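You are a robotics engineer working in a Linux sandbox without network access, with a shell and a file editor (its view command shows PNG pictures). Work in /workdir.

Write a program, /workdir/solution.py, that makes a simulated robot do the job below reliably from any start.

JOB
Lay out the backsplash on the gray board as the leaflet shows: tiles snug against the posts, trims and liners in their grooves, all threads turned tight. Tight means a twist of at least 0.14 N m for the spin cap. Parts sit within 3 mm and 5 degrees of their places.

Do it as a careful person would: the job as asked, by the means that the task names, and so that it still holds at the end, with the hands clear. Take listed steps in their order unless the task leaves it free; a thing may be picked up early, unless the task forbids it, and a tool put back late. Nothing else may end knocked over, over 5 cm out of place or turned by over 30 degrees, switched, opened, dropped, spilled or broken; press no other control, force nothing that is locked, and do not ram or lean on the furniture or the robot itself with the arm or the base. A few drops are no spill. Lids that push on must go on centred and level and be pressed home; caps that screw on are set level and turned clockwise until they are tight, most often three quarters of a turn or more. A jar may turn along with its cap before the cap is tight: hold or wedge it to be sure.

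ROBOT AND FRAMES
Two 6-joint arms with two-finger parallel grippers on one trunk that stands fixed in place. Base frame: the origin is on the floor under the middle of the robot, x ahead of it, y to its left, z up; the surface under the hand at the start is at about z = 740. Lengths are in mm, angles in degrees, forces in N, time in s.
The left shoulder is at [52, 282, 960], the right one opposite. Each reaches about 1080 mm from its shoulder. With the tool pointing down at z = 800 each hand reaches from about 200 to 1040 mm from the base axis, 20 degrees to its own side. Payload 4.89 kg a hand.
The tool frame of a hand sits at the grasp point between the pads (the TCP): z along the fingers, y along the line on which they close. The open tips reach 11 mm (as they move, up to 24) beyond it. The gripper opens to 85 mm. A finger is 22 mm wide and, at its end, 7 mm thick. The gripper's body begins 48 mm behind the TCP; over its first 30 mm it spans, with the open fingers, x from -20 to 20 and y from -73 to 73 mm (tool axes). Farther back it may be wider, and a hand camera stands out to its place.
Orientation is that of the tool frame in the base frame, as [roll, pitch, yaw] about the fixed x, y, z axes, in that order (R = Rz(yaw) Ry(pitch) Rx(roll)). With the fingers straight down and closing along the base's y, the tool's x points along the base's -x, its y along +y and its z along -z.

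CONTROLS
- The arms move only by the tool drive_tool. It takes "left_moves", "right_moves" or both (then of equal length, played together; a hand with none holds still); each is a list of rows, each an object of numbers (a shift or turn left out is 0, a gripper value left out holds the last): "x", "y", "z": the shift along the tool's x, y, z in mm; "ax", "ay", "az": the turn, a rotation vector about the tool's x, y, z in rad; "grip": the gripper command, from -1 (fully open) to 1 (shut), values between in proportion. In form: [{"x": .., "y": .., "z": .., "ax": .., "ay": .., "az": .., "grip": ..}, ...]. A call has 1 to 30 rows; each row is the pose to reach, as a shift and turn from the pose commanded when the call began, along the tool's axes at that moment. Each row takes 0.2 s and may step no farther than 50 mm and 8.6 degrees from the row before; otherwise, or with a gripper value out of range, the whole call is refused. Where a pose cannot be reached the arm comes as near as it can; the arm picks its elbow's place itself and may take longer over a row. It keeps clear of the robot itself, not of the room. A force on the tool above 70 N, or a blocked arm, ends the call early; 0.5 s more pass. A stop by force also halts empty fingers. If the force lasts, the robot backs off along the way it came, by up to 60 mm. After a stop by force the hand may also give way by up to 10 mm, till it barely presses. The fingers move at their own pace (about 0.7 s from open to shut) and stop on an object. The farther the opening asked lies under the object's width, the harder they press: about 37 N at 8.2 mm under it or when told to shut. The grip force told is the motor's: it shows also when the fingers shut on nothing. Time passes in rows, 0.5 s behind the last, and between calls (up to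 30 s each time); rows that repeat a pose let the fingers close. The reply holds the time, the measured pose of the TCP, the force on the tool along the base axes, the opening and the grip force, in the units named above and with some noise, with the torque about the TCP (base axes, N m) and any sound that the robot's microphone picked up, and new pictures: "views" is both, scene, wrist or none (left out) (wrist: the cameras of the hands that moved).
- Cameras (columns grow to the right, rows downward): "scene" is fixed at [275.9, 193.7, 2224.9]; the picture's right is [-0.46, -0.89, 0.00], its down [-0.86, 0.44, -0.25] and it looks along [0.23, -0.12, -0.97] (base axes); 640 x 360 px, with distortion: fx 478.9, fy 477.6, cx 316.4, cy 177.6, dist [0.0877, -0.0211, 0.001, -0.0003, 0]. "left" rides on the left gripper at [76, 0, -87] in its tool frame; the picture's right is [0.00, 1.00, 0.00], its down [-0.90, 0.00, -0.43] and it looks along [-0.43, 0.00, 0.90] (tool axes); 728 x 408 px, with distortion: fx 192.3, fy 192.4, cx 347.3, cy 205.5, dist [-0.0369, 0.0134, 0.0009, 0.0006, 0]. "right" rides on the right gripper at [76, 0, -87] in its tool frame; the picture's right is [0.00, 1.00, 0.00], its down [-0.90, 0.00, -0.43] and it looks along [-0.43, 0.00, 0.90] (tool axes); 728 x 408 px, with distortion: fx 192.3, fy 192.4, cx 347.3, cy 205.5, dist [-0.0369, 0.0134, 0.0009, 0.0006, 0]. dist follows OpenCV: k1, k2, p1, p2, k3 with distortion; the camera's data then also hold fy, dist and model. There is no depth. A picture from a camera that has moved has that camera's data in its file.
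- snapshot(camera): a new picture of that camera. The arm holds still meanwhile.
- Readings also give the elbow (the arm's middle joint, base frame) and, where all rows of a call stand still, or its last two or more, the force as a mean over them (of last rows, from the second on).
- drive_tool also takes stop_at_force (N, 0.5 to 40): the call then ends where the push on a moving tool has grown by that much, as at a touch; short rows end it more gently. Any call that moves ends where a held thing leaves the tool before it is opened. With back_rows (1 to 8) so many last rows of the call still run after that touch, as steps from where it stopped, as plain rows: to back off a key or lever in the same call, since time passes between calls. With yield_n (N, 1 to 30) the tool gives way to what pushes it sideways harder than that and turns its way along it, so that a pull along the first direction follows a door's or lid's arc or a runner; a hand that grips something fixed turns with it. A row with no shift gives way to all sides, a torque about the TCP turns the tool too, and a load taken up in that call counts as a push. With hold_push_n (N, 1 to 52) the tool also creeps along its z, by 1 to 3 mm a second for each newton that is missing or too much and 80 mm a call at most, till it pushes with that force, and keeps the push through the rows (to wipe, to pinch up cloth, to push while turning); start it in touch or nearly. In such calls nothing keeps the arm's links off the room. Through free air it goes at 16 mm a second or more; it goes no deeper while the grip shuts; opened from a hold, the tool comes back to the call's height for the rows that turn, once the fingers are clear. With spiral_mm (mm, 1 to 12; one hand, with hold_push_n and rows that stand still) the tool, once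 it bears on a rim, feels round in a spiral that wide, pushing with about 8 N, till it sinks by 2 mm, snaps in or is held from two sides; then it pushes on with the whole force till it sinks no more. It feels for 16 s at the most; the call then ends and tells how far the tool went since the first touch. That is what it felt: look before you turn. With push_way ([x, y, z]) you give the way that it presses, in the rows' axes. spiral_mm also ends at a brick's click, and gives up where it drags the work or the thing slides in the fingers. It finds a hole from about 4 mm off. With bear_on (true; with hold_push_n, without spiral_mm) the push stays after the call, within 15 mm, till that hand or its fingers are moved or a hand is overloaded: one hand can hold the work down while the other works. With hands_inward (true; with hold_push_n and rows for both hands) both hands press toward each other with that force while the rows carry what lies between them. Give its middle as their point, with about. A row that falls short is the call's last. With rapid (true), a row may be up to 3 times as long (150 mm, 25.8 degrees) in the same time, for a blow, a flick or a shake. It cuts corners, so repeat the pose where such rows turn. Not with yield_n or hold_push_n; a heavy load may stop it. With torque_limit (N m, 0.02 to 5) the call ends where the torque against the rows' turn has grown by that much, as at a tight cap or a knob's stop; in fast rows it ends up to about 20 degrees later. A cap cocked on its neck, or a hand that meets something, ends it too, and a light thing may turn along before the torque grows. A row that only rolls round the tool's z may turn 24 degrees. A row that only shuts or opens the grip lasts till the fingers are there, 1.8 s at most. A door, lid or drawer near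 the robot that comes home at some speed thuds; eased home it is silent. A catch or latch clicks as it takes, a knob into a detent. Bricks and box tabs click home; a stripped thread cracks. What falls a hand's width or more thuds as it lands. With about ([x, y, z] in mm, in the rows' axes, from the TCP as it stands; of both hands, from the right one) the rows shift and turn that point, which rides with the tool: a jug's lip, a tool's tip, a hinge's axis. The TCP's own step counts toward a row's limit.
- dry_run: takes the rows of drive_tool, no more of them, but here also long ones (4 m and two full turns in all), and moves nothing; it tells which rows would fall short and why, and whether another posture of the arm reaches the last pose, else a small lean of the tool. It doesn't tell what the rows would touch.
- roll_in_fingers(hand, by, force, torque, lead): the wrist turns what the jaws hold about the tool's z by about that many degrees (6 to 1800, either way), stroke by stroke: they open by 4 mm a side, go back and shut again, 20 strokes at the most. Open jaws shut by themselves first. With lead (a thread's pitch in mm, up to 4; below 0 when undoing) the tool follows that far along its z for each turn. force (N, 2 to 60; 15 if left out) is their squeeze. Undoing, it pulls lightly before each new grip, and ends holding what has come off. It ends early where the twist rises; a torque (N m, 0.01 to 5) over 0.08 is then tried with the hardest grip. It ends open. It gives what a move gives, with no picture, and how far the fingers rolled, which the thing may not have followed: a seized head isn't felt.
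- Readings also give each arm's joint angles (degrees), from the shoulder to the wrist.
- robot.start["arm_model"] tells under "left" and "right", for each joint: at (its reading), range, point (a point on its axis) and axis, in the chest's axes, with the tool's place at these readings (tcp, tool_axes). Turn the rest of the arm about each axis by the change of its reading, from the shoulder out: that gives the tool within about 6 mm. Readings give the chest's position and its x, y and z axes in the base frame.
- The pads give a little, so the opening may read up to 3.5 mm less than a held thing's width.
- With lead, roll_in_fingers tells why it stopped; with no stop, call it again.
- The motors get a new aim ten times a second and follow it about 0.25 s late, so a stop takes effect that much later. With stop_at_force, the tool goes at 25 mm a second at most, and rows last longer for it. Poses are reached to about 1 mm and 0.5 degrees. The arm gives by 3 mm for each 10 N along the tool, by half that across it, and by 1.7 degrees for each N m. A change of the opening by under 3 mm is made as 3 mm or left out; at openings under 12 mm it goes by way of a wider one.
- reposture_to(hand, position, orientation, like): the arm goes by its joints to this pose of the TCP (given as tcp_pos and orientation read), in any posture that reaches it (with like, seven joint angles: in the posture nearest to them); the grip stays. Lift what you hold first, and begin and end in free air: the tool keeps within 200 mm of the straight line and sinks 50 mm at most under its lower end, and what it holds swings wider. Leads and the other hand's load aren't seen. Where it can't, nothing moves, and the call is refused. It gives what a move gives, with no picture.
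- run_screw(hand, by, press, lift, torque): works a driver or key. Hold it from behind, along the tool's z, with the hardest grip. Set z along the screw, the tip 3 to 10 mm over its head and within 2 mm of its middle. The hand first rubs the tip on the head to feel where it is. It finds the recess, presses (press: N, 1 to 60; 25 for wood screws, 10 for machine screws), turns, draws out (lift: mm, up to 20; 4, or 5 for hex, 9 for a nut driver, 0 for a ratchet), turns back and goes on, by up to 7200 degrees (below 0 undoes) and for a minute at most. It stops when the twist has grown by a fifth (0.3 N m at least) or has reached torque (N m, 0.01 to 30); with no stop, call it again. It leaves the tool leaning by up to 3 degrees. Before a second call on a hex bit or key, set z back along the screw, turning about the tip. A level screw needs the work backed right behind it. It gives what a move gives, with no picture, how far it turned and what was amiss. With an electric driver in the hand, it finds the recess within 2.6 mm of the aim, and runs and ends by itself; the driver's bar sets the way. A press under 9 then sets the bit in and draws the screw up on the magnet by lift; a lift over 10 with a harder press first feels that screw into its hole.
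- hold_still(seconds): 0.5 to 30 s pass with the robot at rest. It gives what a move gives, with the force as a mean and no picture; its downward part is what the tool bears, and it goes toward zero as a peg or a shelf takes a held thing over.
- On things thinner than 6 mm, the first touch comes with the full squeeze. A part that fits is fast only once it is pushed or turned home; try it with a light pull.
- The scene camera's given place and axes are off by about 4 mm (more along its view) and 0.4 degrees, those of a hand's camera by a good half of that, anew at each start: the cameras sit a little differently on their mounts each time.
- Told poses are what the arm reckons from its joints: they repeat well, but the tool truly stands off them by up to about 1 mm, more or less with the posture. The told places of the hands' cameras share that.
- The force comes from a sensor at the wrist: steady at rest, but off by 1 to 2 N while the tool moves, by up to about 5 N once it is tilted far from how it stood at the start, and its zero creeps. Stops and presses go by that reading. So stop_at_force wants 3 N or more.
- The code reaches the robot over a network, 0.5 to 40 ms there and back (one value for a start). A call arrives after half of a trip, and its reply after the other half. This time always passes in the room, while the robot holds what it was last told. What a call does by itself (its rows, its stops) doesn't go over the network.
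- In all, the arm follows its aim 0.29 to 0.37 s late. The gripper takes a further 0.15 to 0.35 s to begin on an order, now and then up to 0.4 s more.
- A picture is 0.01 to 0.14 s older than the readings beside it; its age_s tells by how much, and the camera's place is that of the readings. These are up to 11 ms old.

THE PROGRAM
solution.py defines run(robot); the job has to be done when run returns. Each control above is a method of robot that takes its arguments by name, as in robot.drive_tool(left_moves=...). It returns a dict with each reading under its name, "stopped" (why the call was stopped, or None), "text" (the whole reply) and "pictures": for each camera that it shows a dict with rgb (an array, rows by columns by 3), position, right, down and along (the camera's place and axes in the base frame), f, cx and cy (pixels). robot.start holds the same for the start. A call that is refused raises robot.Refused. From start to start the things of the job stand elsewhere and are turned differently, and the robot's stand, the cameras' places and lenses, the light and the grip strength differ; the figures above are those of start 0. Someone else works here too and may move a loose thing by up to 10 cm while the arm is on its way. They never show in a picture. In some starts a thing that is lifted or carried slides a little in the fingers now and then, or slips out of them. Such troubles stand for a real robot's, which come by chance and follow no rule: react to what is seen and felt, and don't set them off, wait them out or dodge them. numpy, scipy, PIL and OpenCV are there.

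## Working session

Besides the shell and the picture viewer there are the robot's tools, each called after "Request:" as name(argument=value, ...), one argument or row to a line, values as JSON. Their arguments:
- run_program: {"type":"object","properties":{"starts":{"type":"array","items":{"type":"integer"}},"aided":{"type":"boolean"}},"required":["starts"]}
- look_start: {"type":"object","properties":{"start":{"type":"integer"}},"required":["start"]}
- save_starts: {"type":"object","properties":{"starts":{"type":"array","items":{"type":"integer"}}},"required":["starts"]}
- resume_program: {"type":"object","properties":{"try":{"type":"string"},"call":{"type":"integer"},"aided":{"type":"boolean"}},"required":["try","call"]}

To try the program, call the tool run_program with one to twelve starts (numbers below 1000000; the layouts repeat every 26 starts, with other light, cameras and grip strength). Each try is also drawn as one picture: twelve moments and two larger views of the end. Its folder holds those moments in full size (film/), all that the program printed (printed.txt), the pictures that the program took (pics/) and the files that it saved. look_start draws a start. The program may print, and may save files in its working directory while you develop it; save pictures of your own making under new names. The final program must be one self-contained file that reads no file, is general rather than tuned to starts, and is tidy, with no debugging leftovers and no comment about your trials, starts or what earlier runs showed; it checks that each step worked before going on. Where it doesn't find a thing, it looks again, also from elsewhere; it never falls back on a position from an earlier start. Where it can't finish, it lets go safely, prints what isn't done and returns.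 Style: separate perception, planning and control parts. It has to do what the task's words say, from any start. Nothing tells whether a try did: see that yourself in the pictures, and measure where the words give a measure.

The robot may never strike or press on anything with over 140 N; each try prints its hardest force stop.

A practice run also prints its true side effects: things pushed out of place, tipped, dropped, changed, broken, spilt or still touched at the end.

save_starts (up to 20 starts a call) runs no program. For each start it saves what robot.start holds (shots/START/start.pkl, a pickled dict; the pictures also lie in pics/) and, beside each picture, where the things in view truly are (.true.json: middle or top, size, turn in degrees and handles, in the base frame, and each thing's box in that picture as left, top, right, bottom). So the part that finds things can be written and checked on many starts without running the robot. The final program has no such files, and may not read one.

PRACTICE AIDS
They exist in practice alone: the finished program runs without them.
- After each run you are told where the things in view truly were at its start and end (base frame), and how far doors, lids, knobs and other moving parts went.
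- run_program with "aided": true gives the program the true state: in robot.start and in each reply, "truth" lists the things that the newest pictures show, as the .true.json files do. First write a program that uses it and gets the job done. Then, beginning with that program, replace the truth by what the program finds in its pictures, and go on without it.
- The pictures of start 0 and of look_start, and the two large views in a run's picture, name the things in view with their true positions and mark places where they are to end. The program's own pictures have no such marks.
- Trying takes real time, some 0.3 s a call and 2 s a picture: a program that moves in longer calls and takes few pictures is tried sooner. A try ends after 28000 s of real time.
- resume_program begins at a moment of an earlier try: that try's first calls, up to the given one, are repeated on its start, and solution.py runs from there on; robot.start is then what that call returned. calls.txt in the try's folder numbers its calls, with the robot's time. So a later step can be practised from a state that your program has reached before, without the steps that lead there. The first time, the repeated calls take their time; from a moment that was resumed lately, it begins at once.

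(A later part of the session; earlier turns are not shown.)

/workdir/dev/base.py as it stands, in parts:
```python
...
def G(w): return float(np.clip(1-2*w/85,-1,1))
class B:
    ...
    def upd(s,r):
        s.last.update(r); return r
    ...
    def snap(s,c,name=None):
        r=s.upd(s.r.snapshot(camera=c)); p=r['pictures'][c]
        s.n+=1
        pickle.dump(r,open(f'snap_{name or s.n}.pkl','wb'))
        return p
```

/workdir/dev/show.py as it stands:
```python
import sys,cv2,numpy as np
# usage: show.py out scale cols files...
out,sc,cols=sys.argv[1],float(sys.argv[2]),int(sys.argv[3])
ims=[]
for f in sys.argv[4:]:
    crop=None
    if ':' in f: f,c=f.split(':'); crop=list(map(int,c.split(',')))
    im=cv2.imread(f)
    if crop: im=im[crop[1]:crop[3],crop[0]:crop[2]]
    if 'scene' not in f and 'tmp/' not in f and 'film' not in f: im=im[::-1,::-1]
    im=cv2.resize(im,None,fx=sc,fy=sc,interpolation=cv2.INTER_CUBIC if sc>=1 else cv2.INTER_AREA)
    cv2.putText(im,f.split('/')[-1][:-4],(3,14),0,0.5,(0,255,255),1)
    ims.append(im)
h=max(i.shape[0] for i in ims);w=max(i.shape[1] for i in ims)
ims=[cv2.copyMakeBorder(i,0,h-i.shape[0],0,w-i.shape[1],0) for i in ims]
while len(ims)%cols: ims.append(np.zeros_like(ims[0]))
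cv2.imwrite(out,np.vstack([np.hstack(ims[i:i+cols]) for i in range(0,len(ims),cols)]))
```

Request:
resume_program(
  try="runs/009_start0",
  call=189,
  aided=true,
)

```text
start 0: the program ran to its end; ended at 406 s after 23 calls; force stops 0; side effects: bs cap0 is still touched; picture: runs/011_start0/film.png
truly, at the start (base frame, mm): leveling post middle [655.0, 512.0, 758.0], turned -70.0 degrees; leveling post middle [734.0, 496.0, 758.0], turned 127.0 degrees; leveling post middle [819.0, 488.0, 758.0], turned -54.0 degrees; teal glazed tile middle [672.0, 360.0, 746.0], turned -90.0 degrees; white glazed tile middle [748.0, -267.0, 746.0], turned 88.0 degrees; white glazed tile middle [496.0, 253.0, 746.0], turned 21.0 degrees; yellow glazed tile middle [676.0, -253.0, 746.0], turned -85.0 degrees; white glazed tile middle [842.0, 346.0, 746.0], turned 64.0 degrees; yellow glazed tile middle [614.0, -415.0, 746.0], turned 134.0 degrees; teal glazed tile middle [749.0, 355.0, 746.0], turned -82.0 degrees; teal glazed tile middle [891.0, -295.0, 746.0], turned -82.0 degrees; brass edge trim middle [822.0, 14.0, 752.0], turned -85.0 degrees; pencil liner middle [911.0, 141.0, 752.0], turned -99.0 degrees; short end trim middle [930.0, 453.0, 752.0], turned -168.0 degrees; pencil liner middle [901.0, -96.0, 752.0], turned -100.0 degrees; short end trim middle [1031.0, -158.0, 752.0], turned 11.0 degrees
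truly, at the end (base frame, mm): leveling post middle [617.0, 475.0, 758.0], turned -73.0 degrees; leveling post middle [679.0, 40.0, 768.0], turned 90.0 degrees; leveling post middle [680.0, 143.0, 767.0], turned -92.0 degrees; teal glazed tile middle [653.0, 195.0, 758.0], turned -90.0 degrees; white glazed tile middle [647.0, -11.0, 758.0], turned 95.0 degrees; white glazed tile middle [647.0, 92.0, 758.0], turned 84.0 degrees; yellow glazed tile middle [625.0, -119.0, 758.0], turned -58.0 degrees; white glazed tile middle [706.0, 195.0, 758.0], turned 91.0 degrees; yellow glazed tile middle [706.0, 91.0, 758.0], turned 90.0 degrees; teal glazed tile middle [705.0, -12.0, 758.0], turned -91.0 degrees; teal glazed tile middle [705.0, -115.0, 758.0], turned -90.0 degrees; brass edge trim middle [822.0, 14.0, 752.0], turned -85.0 degrees; pencil liner middle [911.0, 141.0, 752.0], turned -99.0 degrees; short end trim middle [930.0, 453.0, 752.0], turned -168.0 degrees; pencil liner middle [901.0, -96.0, 752.0], turned -100.0 degrees; short end trim middle [1031.0, -158.0, 752.0], turned 11.0 degrees
one 163.2 
10 [679.4, 142.6, 801.9] [-179.8, -0.1, 37.7] [-0.7, 2.2, 5.6] [-0.01, 0.15, 0.03] None 175.3 
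     {'name': 'leveling post', 'centre': [617.0, 475.0, 758.0], 'size': [34.0, 34.0, 37.0], 'yaw': -73.0, 'tilt': 0, 'foot_top_z': [740.0, 777.0]}
     {'name': 'leveling post', 'centre': [679.0, 40.0, 768.0], 'size': [34.0, 34.0, 37.0], 'yaw': 90.0, 'tilt': 0, 'foot_top_z': [749.0, 786.0]}
     {'name': 'leveling post', 'centre': [680.0, 143.0, 767.0], 'size': [34.0, 34.0, 37.0], 'yaw': -92.0, 'tilt': 0, 'foot_top_z': [749.0, 786.0]}
     {'name': 'teal glazed tile', 'centre': [653.0, 195.0, 758.0], 'size': [100.0, 50.0, 12.0], 'yaw': -90.0, 'tilt': 0, 'foot_top_z': [752.0, 764.0]}
     {'name': 'white glazed tile', 'centre': [647.0, -11.0, 758.0], 'size': [100.0, 50.0, 12.0], 'yaw': 95.0, 'tilt': 0, 'foot_top_z': [752.0, 764.0]}
     {'name': 'white glazed tile', 'centre': [647.0, 92.0, 758.0], 'size': [100.0, 50.0, 12.0], 'yaw': 84.0, 'tilt': 0, 'foot_top_z': [752.0, 764.0]}
     {'name': 'yellow glazed tile', 'centre': [625.0, -119.0, 758.0], 'size': [100.0, 50.0, 12.0], 'yaw': -58.0, 'tilt': 0, 'foot_top_z': [752.0, 764.0]}
     {'name': 'white glazed tile', 'centre': [706.0, 195.0, 758.0], 'size': [100.0, 50.0, 12.0], 'yaw': 91.0, 'tilt': 0, 'foot_top_z': [752.0, 764.0]}
     {'name': 'yellow glazed tile', 'centre': [706.0, 91.0, 758.0], 'size': [100.0, 50.0, 12.0], 'yaw': 90.0, 'tilt': 0, 'foot_top_z': [752.0, 764.0]}
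     {'name': 'teal glazed tile', 'centre': [705.0, -12.0, 758.0], 'size': [100.0, 50.0, 12.0], 'yaw': -91.0, 'tilt': 0, 'foot_top_z': [752.0, 764.0]}
     {'name': 'teal glazed tile', 'centre': [705.0, -115.0, 758.0], 'size': [100.0, 50.0, 12.0], 'yaw': -90.0, 'tilt': 0, 'foot_top_z': [752.0, 764.0]}
     {'name': 'brass edge trim', 'centre': [822.0, 14.0, 752.0], 'size': [409.0, 12.0, 24.0], 'yaw': -85.0, 'tilt': 0, 'foot_top_z': [740.0, 764.0]}
     {'name': 'pencil liner', 'centre': [911.0, 141.0, 752.0], 'size': [203.0, 16.0, 24.0], 'yaw': -99.0, 'tilt': 0, 'foot_top_z': [740.0, 764.0]}
     {'name': 'short end trim', 'centre': [930.0, 453.0, 752.0], 'size': [103.0, 12.0, 24.0], 'yaw': -168.0, 'tilt': 0, 'foot_top_z': [740.0, 764.0]}
     {'name': 'pencil liner', 'centre': [901.0, -96.0, 752.0], 'size': [203.0, 16.0, 24.0], 'yaw': -100.0, 'tilt': 0, 'foot_top_z': [740.0, 764.0]}
     {'name': 'short end trim', 'centre': [1031.0, -158.0, 752.0], 'size': [103.0, 12.0, 24.0], 'yaw': 11.0, 'tilt': 0, 'foot_top_z': [740.0, 764.0]}
```

```bash
cd /workdir && grep -v "^     {" runs/011_start0/printed.txt | cut -c1-220; ls runs/011_start0/pics; python3 dev/show.py tmp/a.png 3 3 $(for f in runs/011_start0/pics/*right.png; do echo $f:247,100,447,300; done)
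```

```text
mv r [ 430.  -207.9  839.4] err [ 0.   0.1 -0.6] [-0.   0.  -0.1] F [0.7, 0.3, 0.5] T [-0.05, 0.07, 0.0] gap 50.5 0.1  372.1
mv r [ 410.2 -208.3  839.8] err [ 0.2 -0.3 -0.2] [-0.11  0.09  0.1 ] F [0.7, 0.2, 0.0] T [-0.03, 0.08, 0.01] gap 50.5 0.0  375.2
mv r [ 409.8 -208.   772.4] err [-0.2   0.   -0.13] [-0.11  0.09  0.1 ] F [0.5, 0.4, 0.6] T [-0.07, 0.07, 0.01] gap 50.5 0.0  376.7
grip0 r [ 409.9 -208.   772.5] err [-0.1   0.   -0.03] [-0.11  0.09  0.1 ] F [0.5, 0.0, 0.9] T [-0.03, 0.06, 0.01] gap 22.0 36.6  378.8
mv r [ 409.8 -207.9  849.6] err [-0.2  0.1 -0.4] [-0.11  0.09  0.1 ] F [0.5, -0.1, -0.6] T [0.0, 0.05, 0.0] gap 22.0 36.6  380.1
mv r [679.3 142.3 850.6] err [ 0.  -0.4  0.6] [ 0.   0.1 -0.2] F [0.2, -0.2, -0.2] T [0.01, 0.02, 0.01] gap 22.0 36.7  385.4
fine r [679.7 142.5 826.7] err [ 0.4  -0.2   0.17] [ 0.1 -0.  -0.2] F [0.0, 0.4, 0.8] T [-0.06, -0.01, 0.0] gap 22.0 36.8  386.5
fine2 r [679.6 142.4 826.7] err [ 0.7  -0.5   0.17] [ 0.   0.1 -0.2] F [0.2, 0.4, 0.5] T [-0.06, 0.01, 0.0] gap 22.0 36.8  387.6
touch r [679.6 142.5 818.5] err [0. 0. 0.] [0. 0. 0.] F [0.3, 0.5, 1.5] T [-0.11, 0.02, 0.01] gap 22.0 36.8 stopped in row 8 (right hand): the force on the tool changed by as much as was asked; the commanded pose now lie
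above tiles 21.9659714104489
0 [679.3, 142.8, 818.4] [179.9, 0.1, -112.2] [-0.1, -0.1, 4.5] [-0.06, 0.08, 0.01] None -34.8 
1 [679.0, 142.8, 816.0] [179.9, 0.1, -133.9] [0.7, 0.6, -0.1] [-0.04, 0.02, 0.0] None -13.0 
2 [679.6, 142.7, 808.5] [179.9, 0.1, -155.9] [0.4, 0.3, 0.3] [-0.05, 0.06, -0.01] None 8.9 
3 [679.8, 142.8, 803.0] [179.8, 0.1, -178.0] [0.4, 1.1, 4.3] [-0.09, 0.04, 0.03] None 31.0 
4 [679.7, 142.6, 802.9] [179.8, 0.2, 160.0] [1.0, 1.9, 3.8] [0.03, -0.01, 0.05] None 53.0 
5 [679.8, 142.8, 802.6] [179.8, 0.2, 137.9] [-0.1, 0.2, 5.7] [-0.08, 0.14, 0.01] None 75.2 
6 [679.8, 142.6, 802.6] [179.8, -0.1, 115.8] [0.1, 0.2, 4.2] [-0.09, 0.08, 0.03] None 97.2 
7 [679.7, 142.8, 802.5] [179.9, -0.1, 93.8] [0.0, -0.2, 4.3] [-0.07, 0.12, 0.03] None 119.3 
8 [679.5, 142.8, 802.2] [-180.0, 0.0, 71.9] [-1.1, -0.2, 4.0] [-0.06, 0.02, 0.03] None 141.2 
9 [679.4, 142.8, 802.0] [-180.0, 0.0, 49.8] [0.0, 0.4, 4.0] [-0.07, 0.11, 0.04] None 163.2 
10 [679.4, 142.6, 801.9] [-179.8, -0.1, 37.7] [-0.7, 2.2, 5.6] [-0.01, 0.15, 0.03] None 175.3 
231_right.json
231_right.png
233_right.json
233_right.png
245_right.json
245_right.png
```

View /workdir/tmp/a.png

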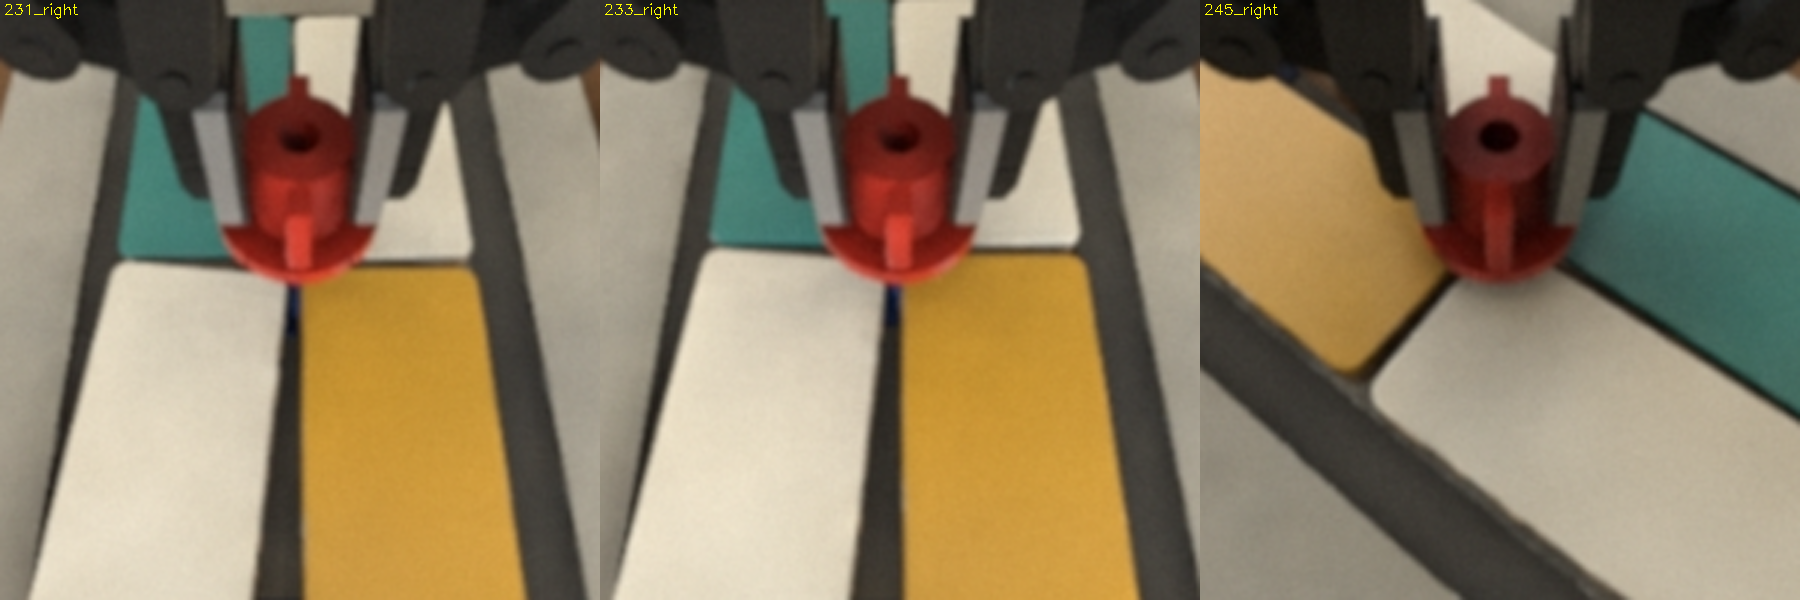

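```bash
cd /workdir && tail -3 runs/011_start0/calls.txt; cat > dev/e3.py <<'E'
def tip(g): return np.sqrt(57**2-(g/2-5.5)**2)-32.2
def run(robot):
    b=B(robot);h='right'
    def show(tag,r):
        t=r['text']; extra=[l for l in t.split('\n') if 'sound' in l or 'heard' in l]
        print(tag,r['right_tcp_pos'],r['right_orientation'],r['right_wrist_force'],r['right_wrist_torque'],r['right_finger_gap'],(r['stopped'] or '')[:150],r['right_joint angles'][-1],extra,r['time_s'])
    def roll(a,n,**k):
        rows=[{'az':np.radians(a*(i+1)/n)} for i in range(n)]
        r=b.upd(b.r.drive_tool(right_moves=rows,**k));return r
    def grip(w): r=b.upd(b.r.drive_tool(right_moves=[{'grip':G(w)}]));show('grip',r)
    grip(50); show('back',roll(-360+12,16)); grip(0)
    for lim in (0.15,0.15,0.15,0.15,0.15,0.15,0.15,0.15,0.15,0.15,0.15,0.15,0.15,0.15,0.15,0.15):
        if b.last['right_joint angles'][-1]>100:
            grip(50); show('back',roll(-180,8)); grip(0)
        r=roll(60,8,torque_limit=lim,hold_push_n=4); show('turn',r)
        if r['stopped']: print([k for k in r.keys() if k not in robot.start])
    b.snap(h,'x')
    print([t for t in b.last['truth'] if 'cap' in t['name'] or 'post' in t['name']])
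E
cat dev/base.py dev/e3.py > solution.py
```

```text
210 404.6 s drive_tool
211 405.7 s drive_tool
212 405.7 s snapshot
```

Request:
resume_program(
  try="runs/011_start0",
  call=211,
  aided=true,
)

```text
start 0: the program ran to its end; ended at 473 s after 32 calls; force stops 0; side effects: bs cap0 is still touched; picture: runs/012_start0/film.png
truly, at the start (base frame, mm): leveling post middle [655.0, 512.0, 758.0], turned -70.0 degrees; leveling post middle [734.0, 496.0, 758.0], turned 127.0 degrees; leveling post middle [819.0, 488.0, 758.0], turned -54.0 degrees; teal glazed tile middle [672.0, 360.0, 746.0], turned -90.0 degrees; white glazed tile middle [748.0, -267.0, 746.0], turned 88.0 degrees; white glazed tile middle [496.0, 253.0, 746.0], turned 21.0 degrees; yellow glazed tile middle [676.0, -253.0, 746.0], turned -85.0 degrees; white glazed tile middle [842.0, 346.0, 746.0], turned 64.0 degrees; yellow glazed tile middle [614.0, -415.0, 746.0], turned 134.0 degrees; teal glazed tile middle [749.0, 355.0, 746.0], turned -82.0 degrees; teal glazed tile middle [891.0, -295.0, 746.0], turned -82.0 degrees; brass edge trim middle [822.0, 14.0, 752.0], turned -85.0 degrees; pencil liner middle [911.0, 141.0, 752.0], turned -99.0 degrees; short end trim middle [930.0, 453.0, 752.0], turned -168.0 degrees; pencil liner middle [901.0, -96.0, 752.0], turned -100.0 degrees; short end trim middle [1031.0, -158.0, 752.0], turned 11.0 degrees
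truly, at the end (base frame, mm): leveling post middle [617.0, 475.0, 758.0], turned -73.0 degrees; leveling post middle [679.0, 40.0, 768.0], turned 90.0 degrees; leveling post middle [680.0, 143.0, 767.0], turned -91.0 degrees; teal glazed tile middle [653.0, 195.0, 758.0], turned -90.0 degrees; white glazed tile middle [647.0, -11.0, 758.0], turned 95.0 degrees; white glazed tile middle [647.0, 92.0, 758.0], turned 84.0 degrees; yellow glazed tile middle [625.0, -119.0, 758.0], turned -58.0 degrees; white glazed tile middle [706.0, 195.0, 758.0], turned 91.0 degrees; yellow glazed tile middle [706.0, 91.0, 758.0], turned 90.0 degrees; teal glazed tile middle [705.0, -12.0, 758.0], turned -91.0 degrees; teal glazed tile middle [705.0, -115.0, 758.0], turned -90.0 degrees; brass edge trim middle [822.0, 14.0, 752.0], turned -85.0 degrees; pencil liner middle [911.0, 141.0, 752.0], turned -99.0 degrees; short end trim middle [930.0, 453.0, 752.0], turned -168.0 degrees; pencil liner middle [901.0, -96.0, 752.0], turned -100.0 degrees; short end trim middle [1031.0, -158.0, 752.0], turned 11.0 degrees
79.0, 143.1, 797.0] [179.8, 0.2, -154.9] [-0.9, 0.0, 4.0] [-0.08, 0.1, 0.03] 20.5  7.9 [] 431.9
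turn [679.1, 143.3, 797.1] [179.6, -0.1, 145.2] [-1.0, 2.4, 3.7] [0.02, 0.07, 0.02] 20.5  67.8 [] 434.2
turn [679.4, 143.5, 796.8] [179.8, -0.3, 85.0] [0.9, 1.6, 3.7] [0.02, 0.08, 0.03] 20.5  128.1 [] 436.4
grip [678.9, 142.8, 794.5] [179.9, 0.1, 85.0] [0.5, 0.1, 0.9] [-0.02, 0.07, -0.02] 50.5  128.1 [] 437.9
back [679.6, 142.8, 794.2] [-179.8, 0.3, -95.1] [0.8, 0.1, 0.1] [-0.03, 0.1, 0.0] 50.5  -51.9 [] 440.2
grip [679.2, 142.4, 796.3] [-179.9, 0.2, -95.0] [0.5, 0.0, 3.9] [-0.04, 0.11, -0.02] 20.5  -52.0 [] 442.8
turn [679.0, 143.0, 796.1] [180.0, 0.2, -154.7] [-0.2, 0.3, 4.0] [-0.01, 0.07, 0.02] 20.5  7.8 [] 445.1
turn [679.1, 143.1, 795.8] [179.8, -0.1, 145.0] [0.2, 3.5, 3.5] [0.06, 0.09, 0.02] 20.5  68.0 [] 447.5
turn [679.1, 143.3, 795.5] [179.9, -0.1, 85.1] [1.3, 2.8, 3.6] [0.05, -0.02, 0.03] 20.5  128.0 [] 449.8
grip [679.0, 143.4, 795.7] [179.9, -0.2, 85.1] [0.0, 0.1, 0.3] [-0.03, -0.01, 0.0] 50.5  127.9 [] 451.5
back [679.3, 142.6, 792.9] [179.9, 0.3, -95.1] [0.2, -0.1, 0.5] [-0.01, 0.01, -0.01] 50.5  -52.0 [] 453.8
grip [679.5, 142.6, 795.3] [-180.0, 0.4, -95.0] [0.0, 0.3, 4.4] [-0.05, 0.02, -0.02] 20.5  -52.1 [] 455.3
turn [679.4, 143.0, 795.0] [-180.0, 0.2, -154.8] [0.6, 1.8, 3.5] [0.03, 0.01, 0.02] 20.5  7.9 [] 457.6
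turn [678.9, 142.9, 794.9] [179.6, 0.2, 145.1] [0.8, 2.4, 3.7] [-0.04, 0.05, 0.03] 20.5  67.9 [] 459.9
turn [679.0, 142.9, 794.6] [179.8, -0.3, 85.0] [0.6, 2.1, 3.4] [0.0, 0.01, 0.03] 20.5  128.1 [] 462.2
grip [679.3, 142.4, 792.1] [179.9, 0.1, 85.0] [-0.4, 0.3, -0.1] [-0.05, -0.07, -0.01] 50.5  128.1 [] 463.5
back [679.3, 142.7, 792.5] [180.0, 0.3, -95.2] [0.1, 0.2, 0.1] [-0.03, 0.01, 0.01] 50.5  -51.8 [] 465.8
grip [679.2, 142.9, 794.4] [180.0, 0.1, -95.2] [0.5, 0.6, 4.3] [-0.11, 0.09, 0.0] 20.5  -51.8 [] 468.0
turn [679.0, 143.1, 794.1] [179.9, 0.3, -154.8] [-0.6, 0.2, 3.7] [-0.04, 0.08, 0.02] 20.5  7.9 [] 470.3
turn [679.4, 143.2, 793.7] [179.8, 0.0, 145.2] [-0.2, 3.0, 3.3] [0.12, 0.07, 0.03] 20.5  67.9 [] 472.6
[{'name': 'leveling post', 'centre': [617.0, 475.0, 758.0], 'size': [34.0, 34.0, 37.0], 'yaw': -73.0, 'tilt': 0, 'foot_top_z': [740.0, 777.0]}, {'name': 'leveling post', 'centre': [679.0, 40.0, 768.0], 'size': [34.0, 34.0, 37.0], 'yaw': 90.0, 'tilt': 0, 'foot_top_z': [749.0, 786.0]}, {'name': 'leveling post', 'centre': [680.0, 143.0, 767.0], 'size': [34.0, 34.0, 37.0], 'yaw': -91.0, 'tilt': 0, 'foot_top_z': [749.0, 786.0]}]
```

```bash
cd /workdir && cut -c1-170 runs/012_start0/printed.txt | head -16;  python3 dev/show.py tmp/a.png 3 3 runs/011_start0/pics/245_right.png:247,100,447,300 $(for f in runs/012_start0/pics/*right.png; do echo $f:247,100,447,300; done | tail -1)
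```

```text
grip [679.4, 142.8, 802.1] [-179.5, -0.1, 37.5] [0.2, 0.4, 0.5] [-0.08, 0.02, 0.0] 49.5  175.4 [] 407.5
back [679.3, 142.7, 799.7] [-180.0, 0.1, 24.9] [0.8, 0.4, 0.0] [-0.06, 0.1, -0.01] 49.5  -171.9 [] 411.4
grip [679.2, 142.7, 799.7] [-179.9, 0.1, 25.0] [0.9, 0.7, 0.1] [-0.07, 0.12, -0.01] 20.5  -171.9 [] 412.9
turn [679.0, 143.2, 799.2] [-179.8, 0.2, -34.9] [1.1, 2.5, 4.0] [0.0, 0.0, 0.03] 20.5  -112.1 [] 415.1
turn [679.2, 143.6, 798.8] [-179.8, 0.4, -94.8] [1.0, 1.7, 3.7] [-0.01, 0.09, 0.02] 20.5  -52.1 [] 417.4
turn [679.6, 143.3, 798.3] [180.0, 0.3, -155.0] [0.9, 2.3, 5.0] [-0.01, 0.02, 0.04] 20.5  8.1 [] 419.7
turn [679.9, 142.8, 798.1] [179.7, 0.2, 145.1] [1.2, -0.8, 3.8] [-0.07, 0.03, 0.03] 20.5  67.9 [] 422.0
turn [679.6, 142.7, 797.7] [179.9, 0.0, 84.8] [-0.4, 0.1, 3.9] [-0.11, 0.1, 0.02] 20.5  128.2 [] 424.3
grip [679.5, 142.7, 795.7] [179.9, 0.0, 84.7] [0.6, 0.5, 0.4] [-0.09, 0.07, 0.0] 50.5  128.3 [] 425.8
back [679.4, 142.7, 795.8] [180.0, 0.2, -95.1] [0.3, 0.2, 0.1] [-0.04, 0.03, 0.0] 50.5  -52.0 [] 428.1
grip [679.5, 142.7, 797.4] [180.0, 0.3, -95.0] [0.2, 0.3, 2.7] [-0.07, 0.02, -0.02] 20.5  -52.0 [] 429.6
turn [679.0, 143.1, 797.0] [179.8, 0.2, -154.9] [-0.9, 0.0, 4.0] [-0.08, 0.1, 0.03] 20.5  7.9 [] 431.9
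turn [679.1, 143.3, 797.1] [179.6, -0.1, 145.2] [-1.0, 2.4, 3.7] [0.02, 0.07, 0.02] 20.5  67.8 [] 434.2
turn [679.4, 143.5, 796.8] [179.8, -0.3, 85.0] [0.9, 1.6, 3.7] [0.02, 0.08, 0.03] 20.5  128.1 [] 436.4
grip [678.9, 142.8, 794.5] [179.9, 0.1, 85.0] [0.5, 0.1, 0.9] [-0.02, 0.07, -0.02] 50.5  128.1 [] 437.9
back [679.6, 142.8, 794.2] [-179.8, 0.3, -95.1] [0.8, 0.1, 0.1] [-0.03, 0.1, 0.0] 50.5  -51.9 [] 440.2
```

View /workdir/tmp/a.png

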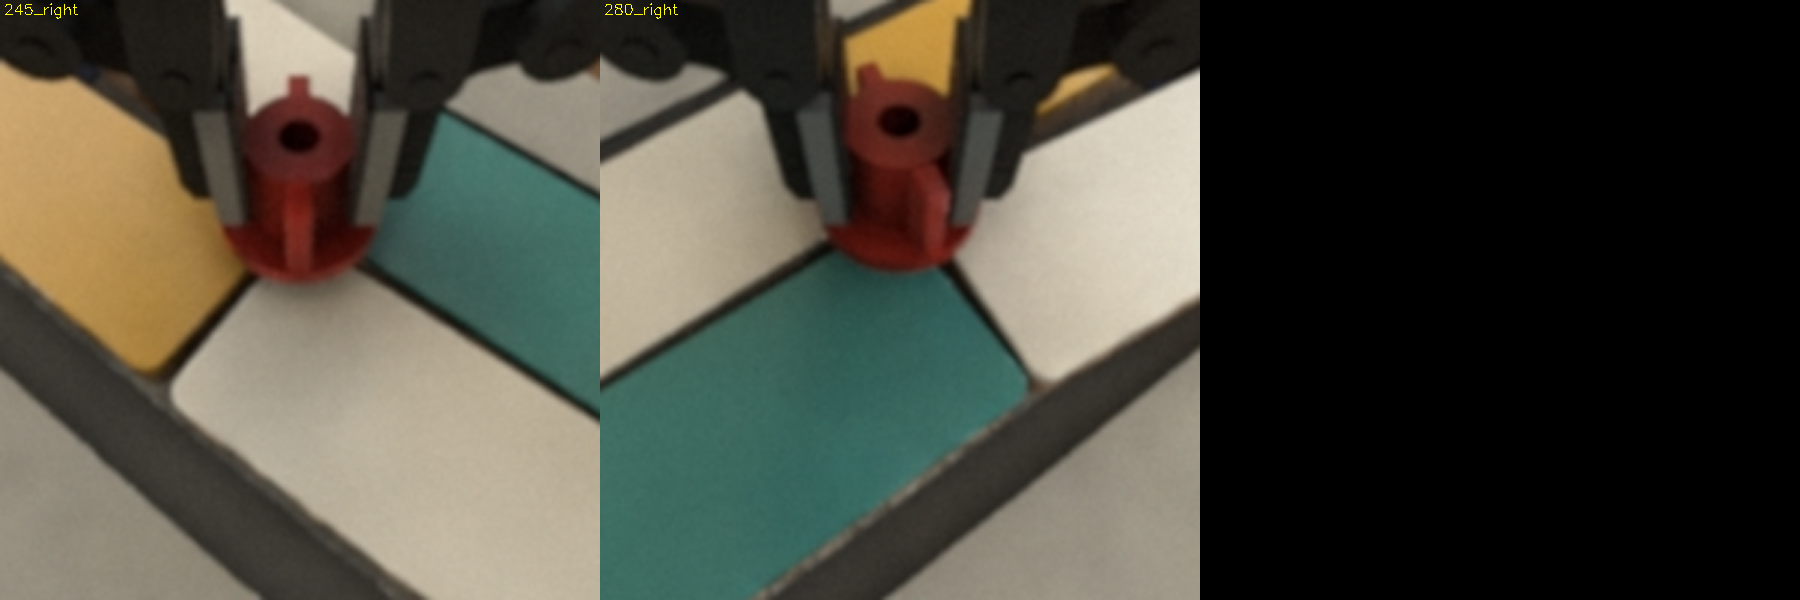

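```bash
cd /workdir && tail -2 runs/012_start0/calls.txt; python3 - <<'E'
s=open('dev/e3.py').read()
s=s.replace("grip(50); show('back',roll(-360+12,16)); grip(0)\n","pass\n").replace("for lim in (0.15,0.15,0.15,0.15,0.15,0.15,0.15,0.15,0.15,0.15,0.15,0.15,0.15,0.15,0.15,0.15):","lims=[0.1,0.05,0.05,0.05,0.1,0.1,0.1,0.2,0.2,0.3,0.3]\n    for i in range(24):\n        if not lims: break\n        lim=lims[0]")
s=s.replace("r=roll(60,8,torque_limit=lim,hold_push_n=4); show('turn',r)","r=roll(60,20,torque_limit=lim,hold_push_n=3); show('turn%g'%lim,r)")
s=s.replace("if r['stopped']: print([k for k in r.keys() if k not in robot.start])","if r['stopped']: lims.pop(0); print({k:r[k] for k in r.keys() if k not in robot.start and k!='truth' and 'mean' not in k})")
s=s.replace("    print([t for t in b.last['truth'] if 'cap' in t['name'] or 'post' in t['name']])\n","")
open('dev/e4.py','w').write(s)
E
cat dev/base.py dev/e4.py > solution.py
```

```text
242 472.6 s drive_tool
243 472.6 s snapshot
```

Request:
resume_program(
  try="runs/012_start0",
  call=242,
)

```text
start 0: the program ran to its end; ended at 491 s after 15 calls; force stops 0; side effects: bs cap0 is still touched; picture: runs/013_start0/film.png
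truly, at the start (base frame, mm): leveling post middle [655.0, 512.0, 758.0], turned -70.0 degrees; leveling post middle [734.0, 496.0, 758.0], turned 127.0 degrees; leveling post middle [819.0, 488.0, 758.0], turned -54.0 degrees; teal glazed tile middle [672.0, 360.0, 746.0], turned -90.0 degrees; white glazed tile middle [748.0, -267.0, 746.0], turned 88.0 degrees; white glazed tile middle [496.0, 253.0, 746.0], turned 21.0 degrees; yellow glazed tile middle [676.0, -253.0, 746.0], turned -85.0 degrees; white glazed tile middle [842.0, 346.0, 746.0], turned 64.0 degrees; yellow glazed tile middle [614.0, -415.0, 746.0], turned 134.0 degrees; teal glazed tile middle [749.0, 355.0, 746.0], turned -82.0 degrees; teal glazed tile middle [891.0, -295.0, 746.0], turned -82.0 degrees; brass edge trim middle [822.0, 14.0, 752.0], turned -85.0 degrees; pencil liner middle [911.0, 141.0, 752.0], turned -99.0 degrees; short end trim middle [930.0, 453.0, 752.0], turned -168.0 degrees; pencil liner middle [901.0, -96.0, 752.0], turned -100.0 degrees; short end trim middle [1031.0, -158.0, 752.0], turned 11.0 degrees
truly, at the end (base frame, mm): leveling post middle [617.0, 475.0, 758.0], turned -73.0 degrees; leveling post middle [679.0, 40.0, 768.0], turned 90.0 degrees; leveling post middle [680.0, 143.0, 767.0], turned -91.0 degrees; teal glazed tile middle [653.0, 195.0, 758.0], turned -90.0 degrees; white glazed tile middle [647.0, -11.0, 758.0], turned 95.0 degrees; white glazed tile middle [647.0, 92.0, 758.0], turned 84.0 degrees; yellow glazed tile middle [625.0, -119.0, 758.0], turned -58.0 degrees; white glazed tile middle [706.0, 195.0, 758.0], turned 91.0 degrees; yellow glazed tile middle [706.0, 91.0, 758.0], turned 90.0 degrees; teal glazed tile middle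 [705.0, -12.0, 758.0], turned -91.0 degrees; teal glazed tile middle [705.0, -115.0, 758.0], turned -90.0 degrees; brass edge trim middle [822.0, 14.0, 752.0], turned -85.0 degrees; pencil liner middle [911.0, 141.0, 752.0], turned -99.0 degrees; short end trim middle [930.0, 453.0, 752.0], turned -168.0 degrees; pencil liner middle [901.0, -96.0, 752.0], turned -100.0 degrees; short end trim middle [1031.0, -158.0, 752.0], turned 11.0 degrees
he commanded pose is now the measured one 98.8 [] 479.0
{'stopped in row 3 (right hand)': 'the torque grew by the amount asked; the commanded pose is now the measured one'}
turn0.1 [679.3, 143.8, 793.6] [179.7, -0.2, 111.3] [-0.2, 0.7, 0.9] [-0.1, 0.0, -0.02] 20.5 stopped in row 4 (right hand): the torque grew by the amount asked; the commanded pose is now the measured one 101.7 [] 480.1
{'stopped in row 4 (right hand)': 'the torque grew by the amount asked; the commanded pose is now the measured one'}
grip [679.3, 143.8, 793.7] [179.7, -0.2, 111.4] [0.0, 0.4, 0.3] [-0.06, -0.01, -0.02] 50.5  101.6 [] 481.6
back [679.2, 143.8, 793.9] [-179.6, 0.4, -68.5] [0.6, 0.4, 0.4] [-0.07, 0.06, 0.0] 50.5  -78.5 [] 483.9
grip [679.2, 143.7, 793.7] [-179.6, 0.4, -68.5] [0.1, 0.4, 0.6] [-0.07, 0.01, 0.0] 20.5  -78.5 [] 485.4
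turn0.1 [679.2, 143.8, 793.6] [-179.7, 0.4, -71.7] [0.0, 0.3, 0.7] [-0.04, 0.04, 0.01] 20.5 stopped in row 3 (right hand): the torque grew by the amount asked; the commanded pose is now the measured one -75.3 [] 486.5
{'stopped in row 3 (right hand)': 'the torque grew by the amount asked; the commanded pose is now the measured one'}
turn0.2 [679.2, 143.8, 793.6] [-179.7, 0.4, -74.7] [0.6, 0.3, 0.8] [-0.03, 0.09, -0.02] 20.5 stopped in row 3 (right hand): the torque grew by the amount asked; the commanded pose is now the measured one -72.2 [] 487.6
{'stopped in row 3 (right hand)': 'the torque grew by the amount asked; the commanded pose is now the measured one'}
turn0.2 [679.3, 143.7, 793.5] [-179.7, 0.3, -77.2] [0.8, 0.1, 1.0] [-0.07, 0.04, 0.09] 20.5 stopped in row 3 (right hand): the torque grew by the amount asked; the commanded pose is now the measured one -69.8 [] 488.7
{'stopped in row 3 (right hand)': 'the torque grew by the amount asked; the commanded pose is now the measured one'}
turn0.3 [679.3, 143.7, 793.5] [-179.7, 0.3, -79.0] [0.3, 0.5, 0.8] [-0.1, 0.01, -0.01] 20.8 stopped in row 3 (right hand): the torque grew by the amount asked; the commanded pose is now the measured one -67.9 [] 489.7
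{'stopped in row 3 (right hand)': 'the torque grew by the amount asked; the commanded pose is now the measured one'}
turn0.3 [679.3, 143.6, 793.5] [-179.8, 0.2, -82.0] [0.3, 0.9, 1.2] [-0.12, 0.04, -0.01] 21.2 stopped in row 3 (right hand): the torque grew by the amount asked; the commanded pose is now the measured one -64.9 [] 490.8
{'stopped in row 3 (right hand)': 'the torque grew by the amount asked; the commanded pose is now the measured one'}
```

```bash
cd /workdir && cut -c1-250 runs/013_start0/printed.txt
```

```text
turn0.1 [679.3, 143.6, 793.7] [179.6, -0.2, 121.1] [0.6, 1.2, 1.2] [-0.01, 0.03, 0.0] 20.5 stopped in row 9 (right hand): the torque grew by the amount asked; the commanded pose is now the measured one 91.9 [] 475.1
{'stopped in row 9 (right hand)': 'the torque grew by the amount asked; the commanded pose is now the measured one'}
turn0.05 [679.3, 143.6, 793.8] [179.7, -0.3, 120.4] [0.2, 0.1, 0.5] [-0.04, 0.05, -0.01] 20.5 stopped in row 2 (right hand): the torque grew by the amount asked; the commanded pose is now the measured one 92.7 [] 476.0
{'stopped in row 2 (right hand)': 'the torque grew by the amount asked; the commanded pose is now the measured one'}
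turn0.05 [679.3, 143.7, 793.7] [179.7, -0.3, 118.5] [-0.1, 0.2, 0.6] [-0.02, 0.0, -0.01] 20.5 stopped in row 3 (right hand): the torque grew by the amount asked; the commanded pose is now the measured one 94.5 [] 477.0
{'stopped in row 3 (right hand)': 'the torque grew by the amount asked; the commanded pose is now the measured one'}
turn0.05 [679.3, 143.7, 793.7] [179.7, -0.2, 116.5] [-0.1, 0.4, 0.9] [-0.07, 0.02, -0.01] 20.5 stopped in row 3 (right hand): the torque grew by the amount asked; the commanded pose is now the measured one 96.5 [] 478.0
{'stopped in row 3 (right hand)': 'the torque grew by the amount asked; the commanded pose is now the measured one'}
turn0.1 [679.3, 143.8, 793.7] [179.7, -0.2, 114.2] [0.4, 0.1, 0.8] [0.0, 0.09, 0.0] 20.5 stopped in row 3 (right hand): the torque grew by the amount asked; the commanded pose is now the measured one 98.8 [] 479.0
{'stopped in row 3 (right hand)': 'the torque grew by the amount asked; the commanded pose is now the measured one'}
turn0.1 [679.3, 143.8, 793.6] [179.7, -0.2, 111.3] [-0.2, 0.7, 0.9] [-0.1, 0.0, -0.02] 20.5 stopped in row 4 (right hand): the torque grew by the amount asked; the commanded pose is now the measured one 101.7 [] 480.1
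{'stopped in row 4 (right hand)': 'the torque grew by the amount asked; the commanded pose is now the measured one'}
grip [679.3, 143.8, 793.7] [179.7, -0.2, 111.4] [0.0, 0.4, 0.3] [-0.06, -0.01, -0.02] 50.5  101.6 [] 481.6
back [679.2, 143.8, 793.9] [-179.6, 0.4, -68.5] [0.6, 0.4, 0.4] [-0.07, 0.06, 0.0] 50.5  -78.5 [] 483.9
grip [679.2, 143.7, 793.7] [-179.6, 0.4, -68.5] [0.1, 0.4, 0.6] [-0.07, 0.01, 0.0] 20.5  -78.5 [] 485.4
turn0.1 [679.2, 143.8, 793.6] [-179.7, 0.4, -71.7] [0.0, 0.3, 0.7] [-0.04, 0.04, 0.01] 20.5 stopped in row 3 (right hand): the torque grew by the amount asked; the commanded pose is now the measured one -75.3 [] 486.5
{'stopped in row 3 (right hand)': 'the torque grew by the amount asked; the commanded pose is now the measured one'}
turn0.2 [679.2, 143.8, 793.6] [-179.7, 0.4, -74.7] [0.6, 0.3, 0.8] [-0.03, 0.09, -0.02] 20.5 stopped in row 3 (right hand): the torque grew by the amount asked; the commanded pose is now the measured one -72.2 [] 487.6
{'stopped in row 3 (right hand)': 'the torque grew by the amount asked; the commanded pose is now the measured one'}
turn0.2 [679.3, 143.7, 793.5] [-179.7, 0.3, -77.2] [0.8, 0.1, 1.0] [-0.07, 0.04, 0.09] 20.5 stopped in row 3 (right hand): the torque grew by the amount asked; the commanded pose is now the measured one -69.8 [] 488.7
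{'stopped in row 3 (right hand)': 'the torque grew by the amount asked; the commanded pose is now the measured one'}
turn0.3 [679.3, 143.7, 793.5] [-179.7, 0.3, -79.0] [0.3, 0.5, 0.8] [-0.1, 0.01, -0.01] 20.8 stopped in row 3 (right hand): the torque grew by the amount asked; the commanded pose is now the measured one -67.9 [] 489.7
{'stopped in row 3 (right hand)': 'the torque grew by the amount asked; the commanded pose is now the measured one'}
turn0.3 [679.3, 143.6, 793.5] [-179.8, 0.2, -82.0] [0.3, 0.9, 1.2] [-0.12, 0.04, -0.01] 21.2 stopped in row 3 (right hand): the torque grew by the amount asked; the commanded pose is now the measured one -64.9 [] 490.8
{'stopped in row 3 (right hand)': 'the torque grew by the amount asked; the commanded pose is now the measured one'}
```

```bash
cd /workdir && cat > dev/e5.py <<'E'
def run(robot):
    b=B(robot);h='right'
    def show(tag,r):
        print(tag,r['right_tcp_pos'],r['right_orientation'],r['right_wrist_force'],r['right_wrist_torque'],r['right_finger_gap'],r['right_grip_force'],(r['stopped'] or '')[:50],[k for k in r.keys() if k not in robot.start and k!='truth' and 'mean' not in k])
    def roll(a,n,**k):
        rows=[{'az':np.radians(a*(i+1)/n)} for i in range(n)]
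        r=b.upd(b.r.drive_tool(right_moves=rows,**k));return r
    for i in range(14): show('free',roll(8,3,hold_push_n=3))
    for i in range(40):
        r=roll(1.5,2); show('t',r)
    print(r['text'][-500:])
E
cat dev/base.py dev/e5.py > solution.py; sed -i 's/for i in range(14): show(.free.,roll(8,3,hold_push_n=3))/show("free",roll(20,8,hold_push_n=3))/' solution.py
```

```text
(no output)
```

Request:
resume_program(
  try="runs/012_start0",
  call=242,
)

```text
start 0: the program ran to its end; ended at 520 s after 41 calls; force stops 0; side effects: bs cap0 is still touched; picture: runs/014_start0/film.png
truly, at the start (base frame, mm): leveling post middle [655.0, 512.0, 758.0], turned -70.0 degrees; leveling post middle [734.0, 496.0, 758.0], turned 127.0 degrees; leveling post middle [819.0, 488.0, 758.0], turned -54.0 degrees; teal glazed tile middle [672.0, 360.0, 746.0], turned -90.0 degrees; white glazed tile middle [748.0, -267.0, 746.0], turned 88.0 degrees; white glazed tile middle [496.0, 253.0, 746.0], turned 21.0 degrees; yellow glazed tile middle [676.0, -253.0, 746.0], turned -85.0 degrees; white glazed tile middle [842.0, 346.0, 746.0], turned 64.0 degrees; yellow glazed tile middle [614.0, -415.0, 746.0], turned 134.0 degrees; teal glazed tile middle [749.0, 355.0, 746.0], turned -82.0 degrees; teal glazed tile middle [891.0, -295.0, 746.0], turned -82.0 degrees; brass edge trim middle [822.0, 14.0, 752.0], turned -85.0 degrees; pencil liner middle [911.0, 141.0, 752.0], turned -99.0 degrees; short end trim middle [930.0, 453.0, 752.0], turned -168.0 degrees; pencil liner middle [901.0, -96.0, 752.0], turned -100.0 degrees; short end trim middle [1031.0, -158.0, 752.0], turned 11.0 degrees
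truly, at the end (base frame, mm): leveling post middle [617.0, 475.0, 758.0], turned -73.0 degrees; leveling post middle [680.0, 39.0, 768.0], turned 90.0 degrees; leveling post middle [680.0, 142.0, 768.0], turned -94.0 degrees; teal glazed tile middle [653.0, 195.0, 759.0], turned -90.0 degrees; white glazed tile middle [647.0, -11.0, 758.0], turned 95.0 degrees; white glazed tile middle [647.0, 92.0, 758.0], turned 84.0 degrees; yellow glazed tile middle [625.0, -119.0, 758.0], turned -58.0 degrees; white glazed tile middle [706.0, 195.0, 759.0], turned 92.0 degrees; yellow glazed tile middle [706.0, 91.0, 758.0], turned 90.0 degrees; teal glazed tile middle [705.0, -12.0, 758.0], turned -91.0 degrees; teal glazed tile middle [705.0, -115.0, 758.0], turned -90.0 degrees; brass edge trim middle [822.0, 14.0, 752.0], turned -85.0 degrees; pencil liner middle [911.0, 141.0, 752.0], turned -99.0 degrees; short end trim middle [930.0, 453.0, 752.0], turned -168.0 degrees; pencil liner middle [901.0, -96.0, 752.0], turned -100.0 degrees; short end trim middle [1031.0, -158.0, 752.0], turned 11.0 degrees
0.01, 0.48] 21.2 36.8  []
t [679.5, 142.8, 793.6] [179.6, -0.3, 95.8] [1.8, 2.5, 2.2] [0.02, -0.01, 0.48] 21.2 37.0  []
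t [679.6, 143.0, 793.6] [179.8, 0.1, 94.5] [1.4, 1.8, 2.6] [-0.05, 0.06, 0.45] 21.2 36.2  []
t [679.5, 143.1, 793.6] [179.7, -0.1, 92.7] [0.8, 1.8, 2.7] [-0.03, 0.07, 0.49] 21.5 37.0  []
t [679.4, 143.0, 793.6] [179.6, -0.2, 91.8] [2.0, 3.4, 2.5] [-0.05, 0.01, 0.67] 21.5 36.4  []
t [679.6, 143.1, 793.6] [179.9, -0.4, 90.3] [2.4, 2.8, 2.3] [-0.06, -0.12, 0.82] 21.5 37.2  []
t [679.5, 143.1, 793.6] [179.8, -0.4, 89.3] [2.2, 2.4, 2.5] [0.07, -0.05, 1.0] 21.5 37.2  []
t [679.5, 143.2, 793.6] [179.7, -0.3, 88.3] [2.9, 2.5, 2.7] [0.04, 0.04, 1.29] 21.5 37.0  []
t [679.5, 143.4, 793.6] [179.7, -0.1, 87.5] [2.4, 3.0, 2.5] [0.11, -0.05, 1.54] 22.0 37.1  []
t [679.5, 143.4, 793.6] [179.8, -0.1, 86.3] [2.9, 3.0, 2.2] [0.05, -0.02, 1.91] 22.5 37.2  []
t [679.4, 143.3, 793.6] [179.6, -0.2, 85.6] [2.6, 2.5, 2.1] [-0.03, 0.0, 2.14] 22.5 36.5  []
t [679.5, 143.4, 793.6] [179.7, -0.1, 84.6] [2.8, 3.2, 2.0] [-0.03, -0.05, 2.48] 22.8 37.1  []
t [679.5, 143.2, 793.6] [179.8, -0.4, 83.6] [2.9, 1.9, 2.3] [-0.08, -0.11, 2.76] 23.2 36.5  []
t [679.3, 143.7, 793.3] [179.8, -0.2, 81.2] [1.3, 2.9, 2.5] [0.05, 0.07, 2.42] 25.2 37.3  []
t [679.4, 143.4, 793.3] [179.8, -0.4, 80.1] [1.2, 2.7, 2.7] [0.0, 0.07, 2.53] 26.0 36.3  []
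t [679.3, 143.5, 793.3] [179.7, -0.3, 79.0] [2.5, 2.7, 2.7] [0.01, -0.02, 2.7] 26.5 37.0  []
t [679.4, 143.5, 793.2] [180.0, -0.4, 77.7] [1.3, 3.1, 2.2] [0.0, -0.03, 2.84] 27.5 36.9  []
t [679.6, 145.3, 793.5] [-180.0, -0.8, 73.1] [3.2, 9.0, 1.5] [0.23, -0.12, 1.18] 30.0 36.9  []
t [679.7, 145.3, 793.6] [180.0, -1.0, 71.9] [4.0, 9.2, 1.8] [0.28, -0.07, 1.32] 30.0 36.8  []
t [679.8, 145.7, 793.6] [-179.9, -0.7, 70.2] [4.8, 10.3, 1.0] [0.31, -0.05, 1.24] 30.5 36.8  []
t [679.9, 145.7, 793.6] [-179.9, -0.9, 68.9] [4.3, 9.8, 1.3] [0.23, -0.06, 1.33] 30.8 36.4  []
t [680.1, 146.1, 793.7] [-179.9, -1.1, 67.1] [5.6, 11.6, 1.1] [0.28, -0.1, 1.18] 31.2 37.0  []
ow: [23.0, 375.9, 1381.2]
right_tcp_pos: [680.1, 146.1, 793.7]
right_orientation: [-179.9, -1.1, 67.1]
right_wrist_force: [5.6, 11.6, 1.1]
right_wrist_torque: [0.28, -0.1, 1.18]
right_finger_gap: 31.2
right_grip_force: 37.0
right_joint angles: [33.0, 58.4, 0.0, 53.8, 113.1, 89.3, 145.9]
right_elbow: [360.1, -217.0, 1183.0]
right joints allow a turn about the tool's z of: [20.0, -320.0]
chest position: [0.1, 0.2, 960.1]
chest axes: [[1.0, 0.0, -0.0001], [0.0, 1.0, -0.0003], [0.0001, 0.0003, 1.0]]
```

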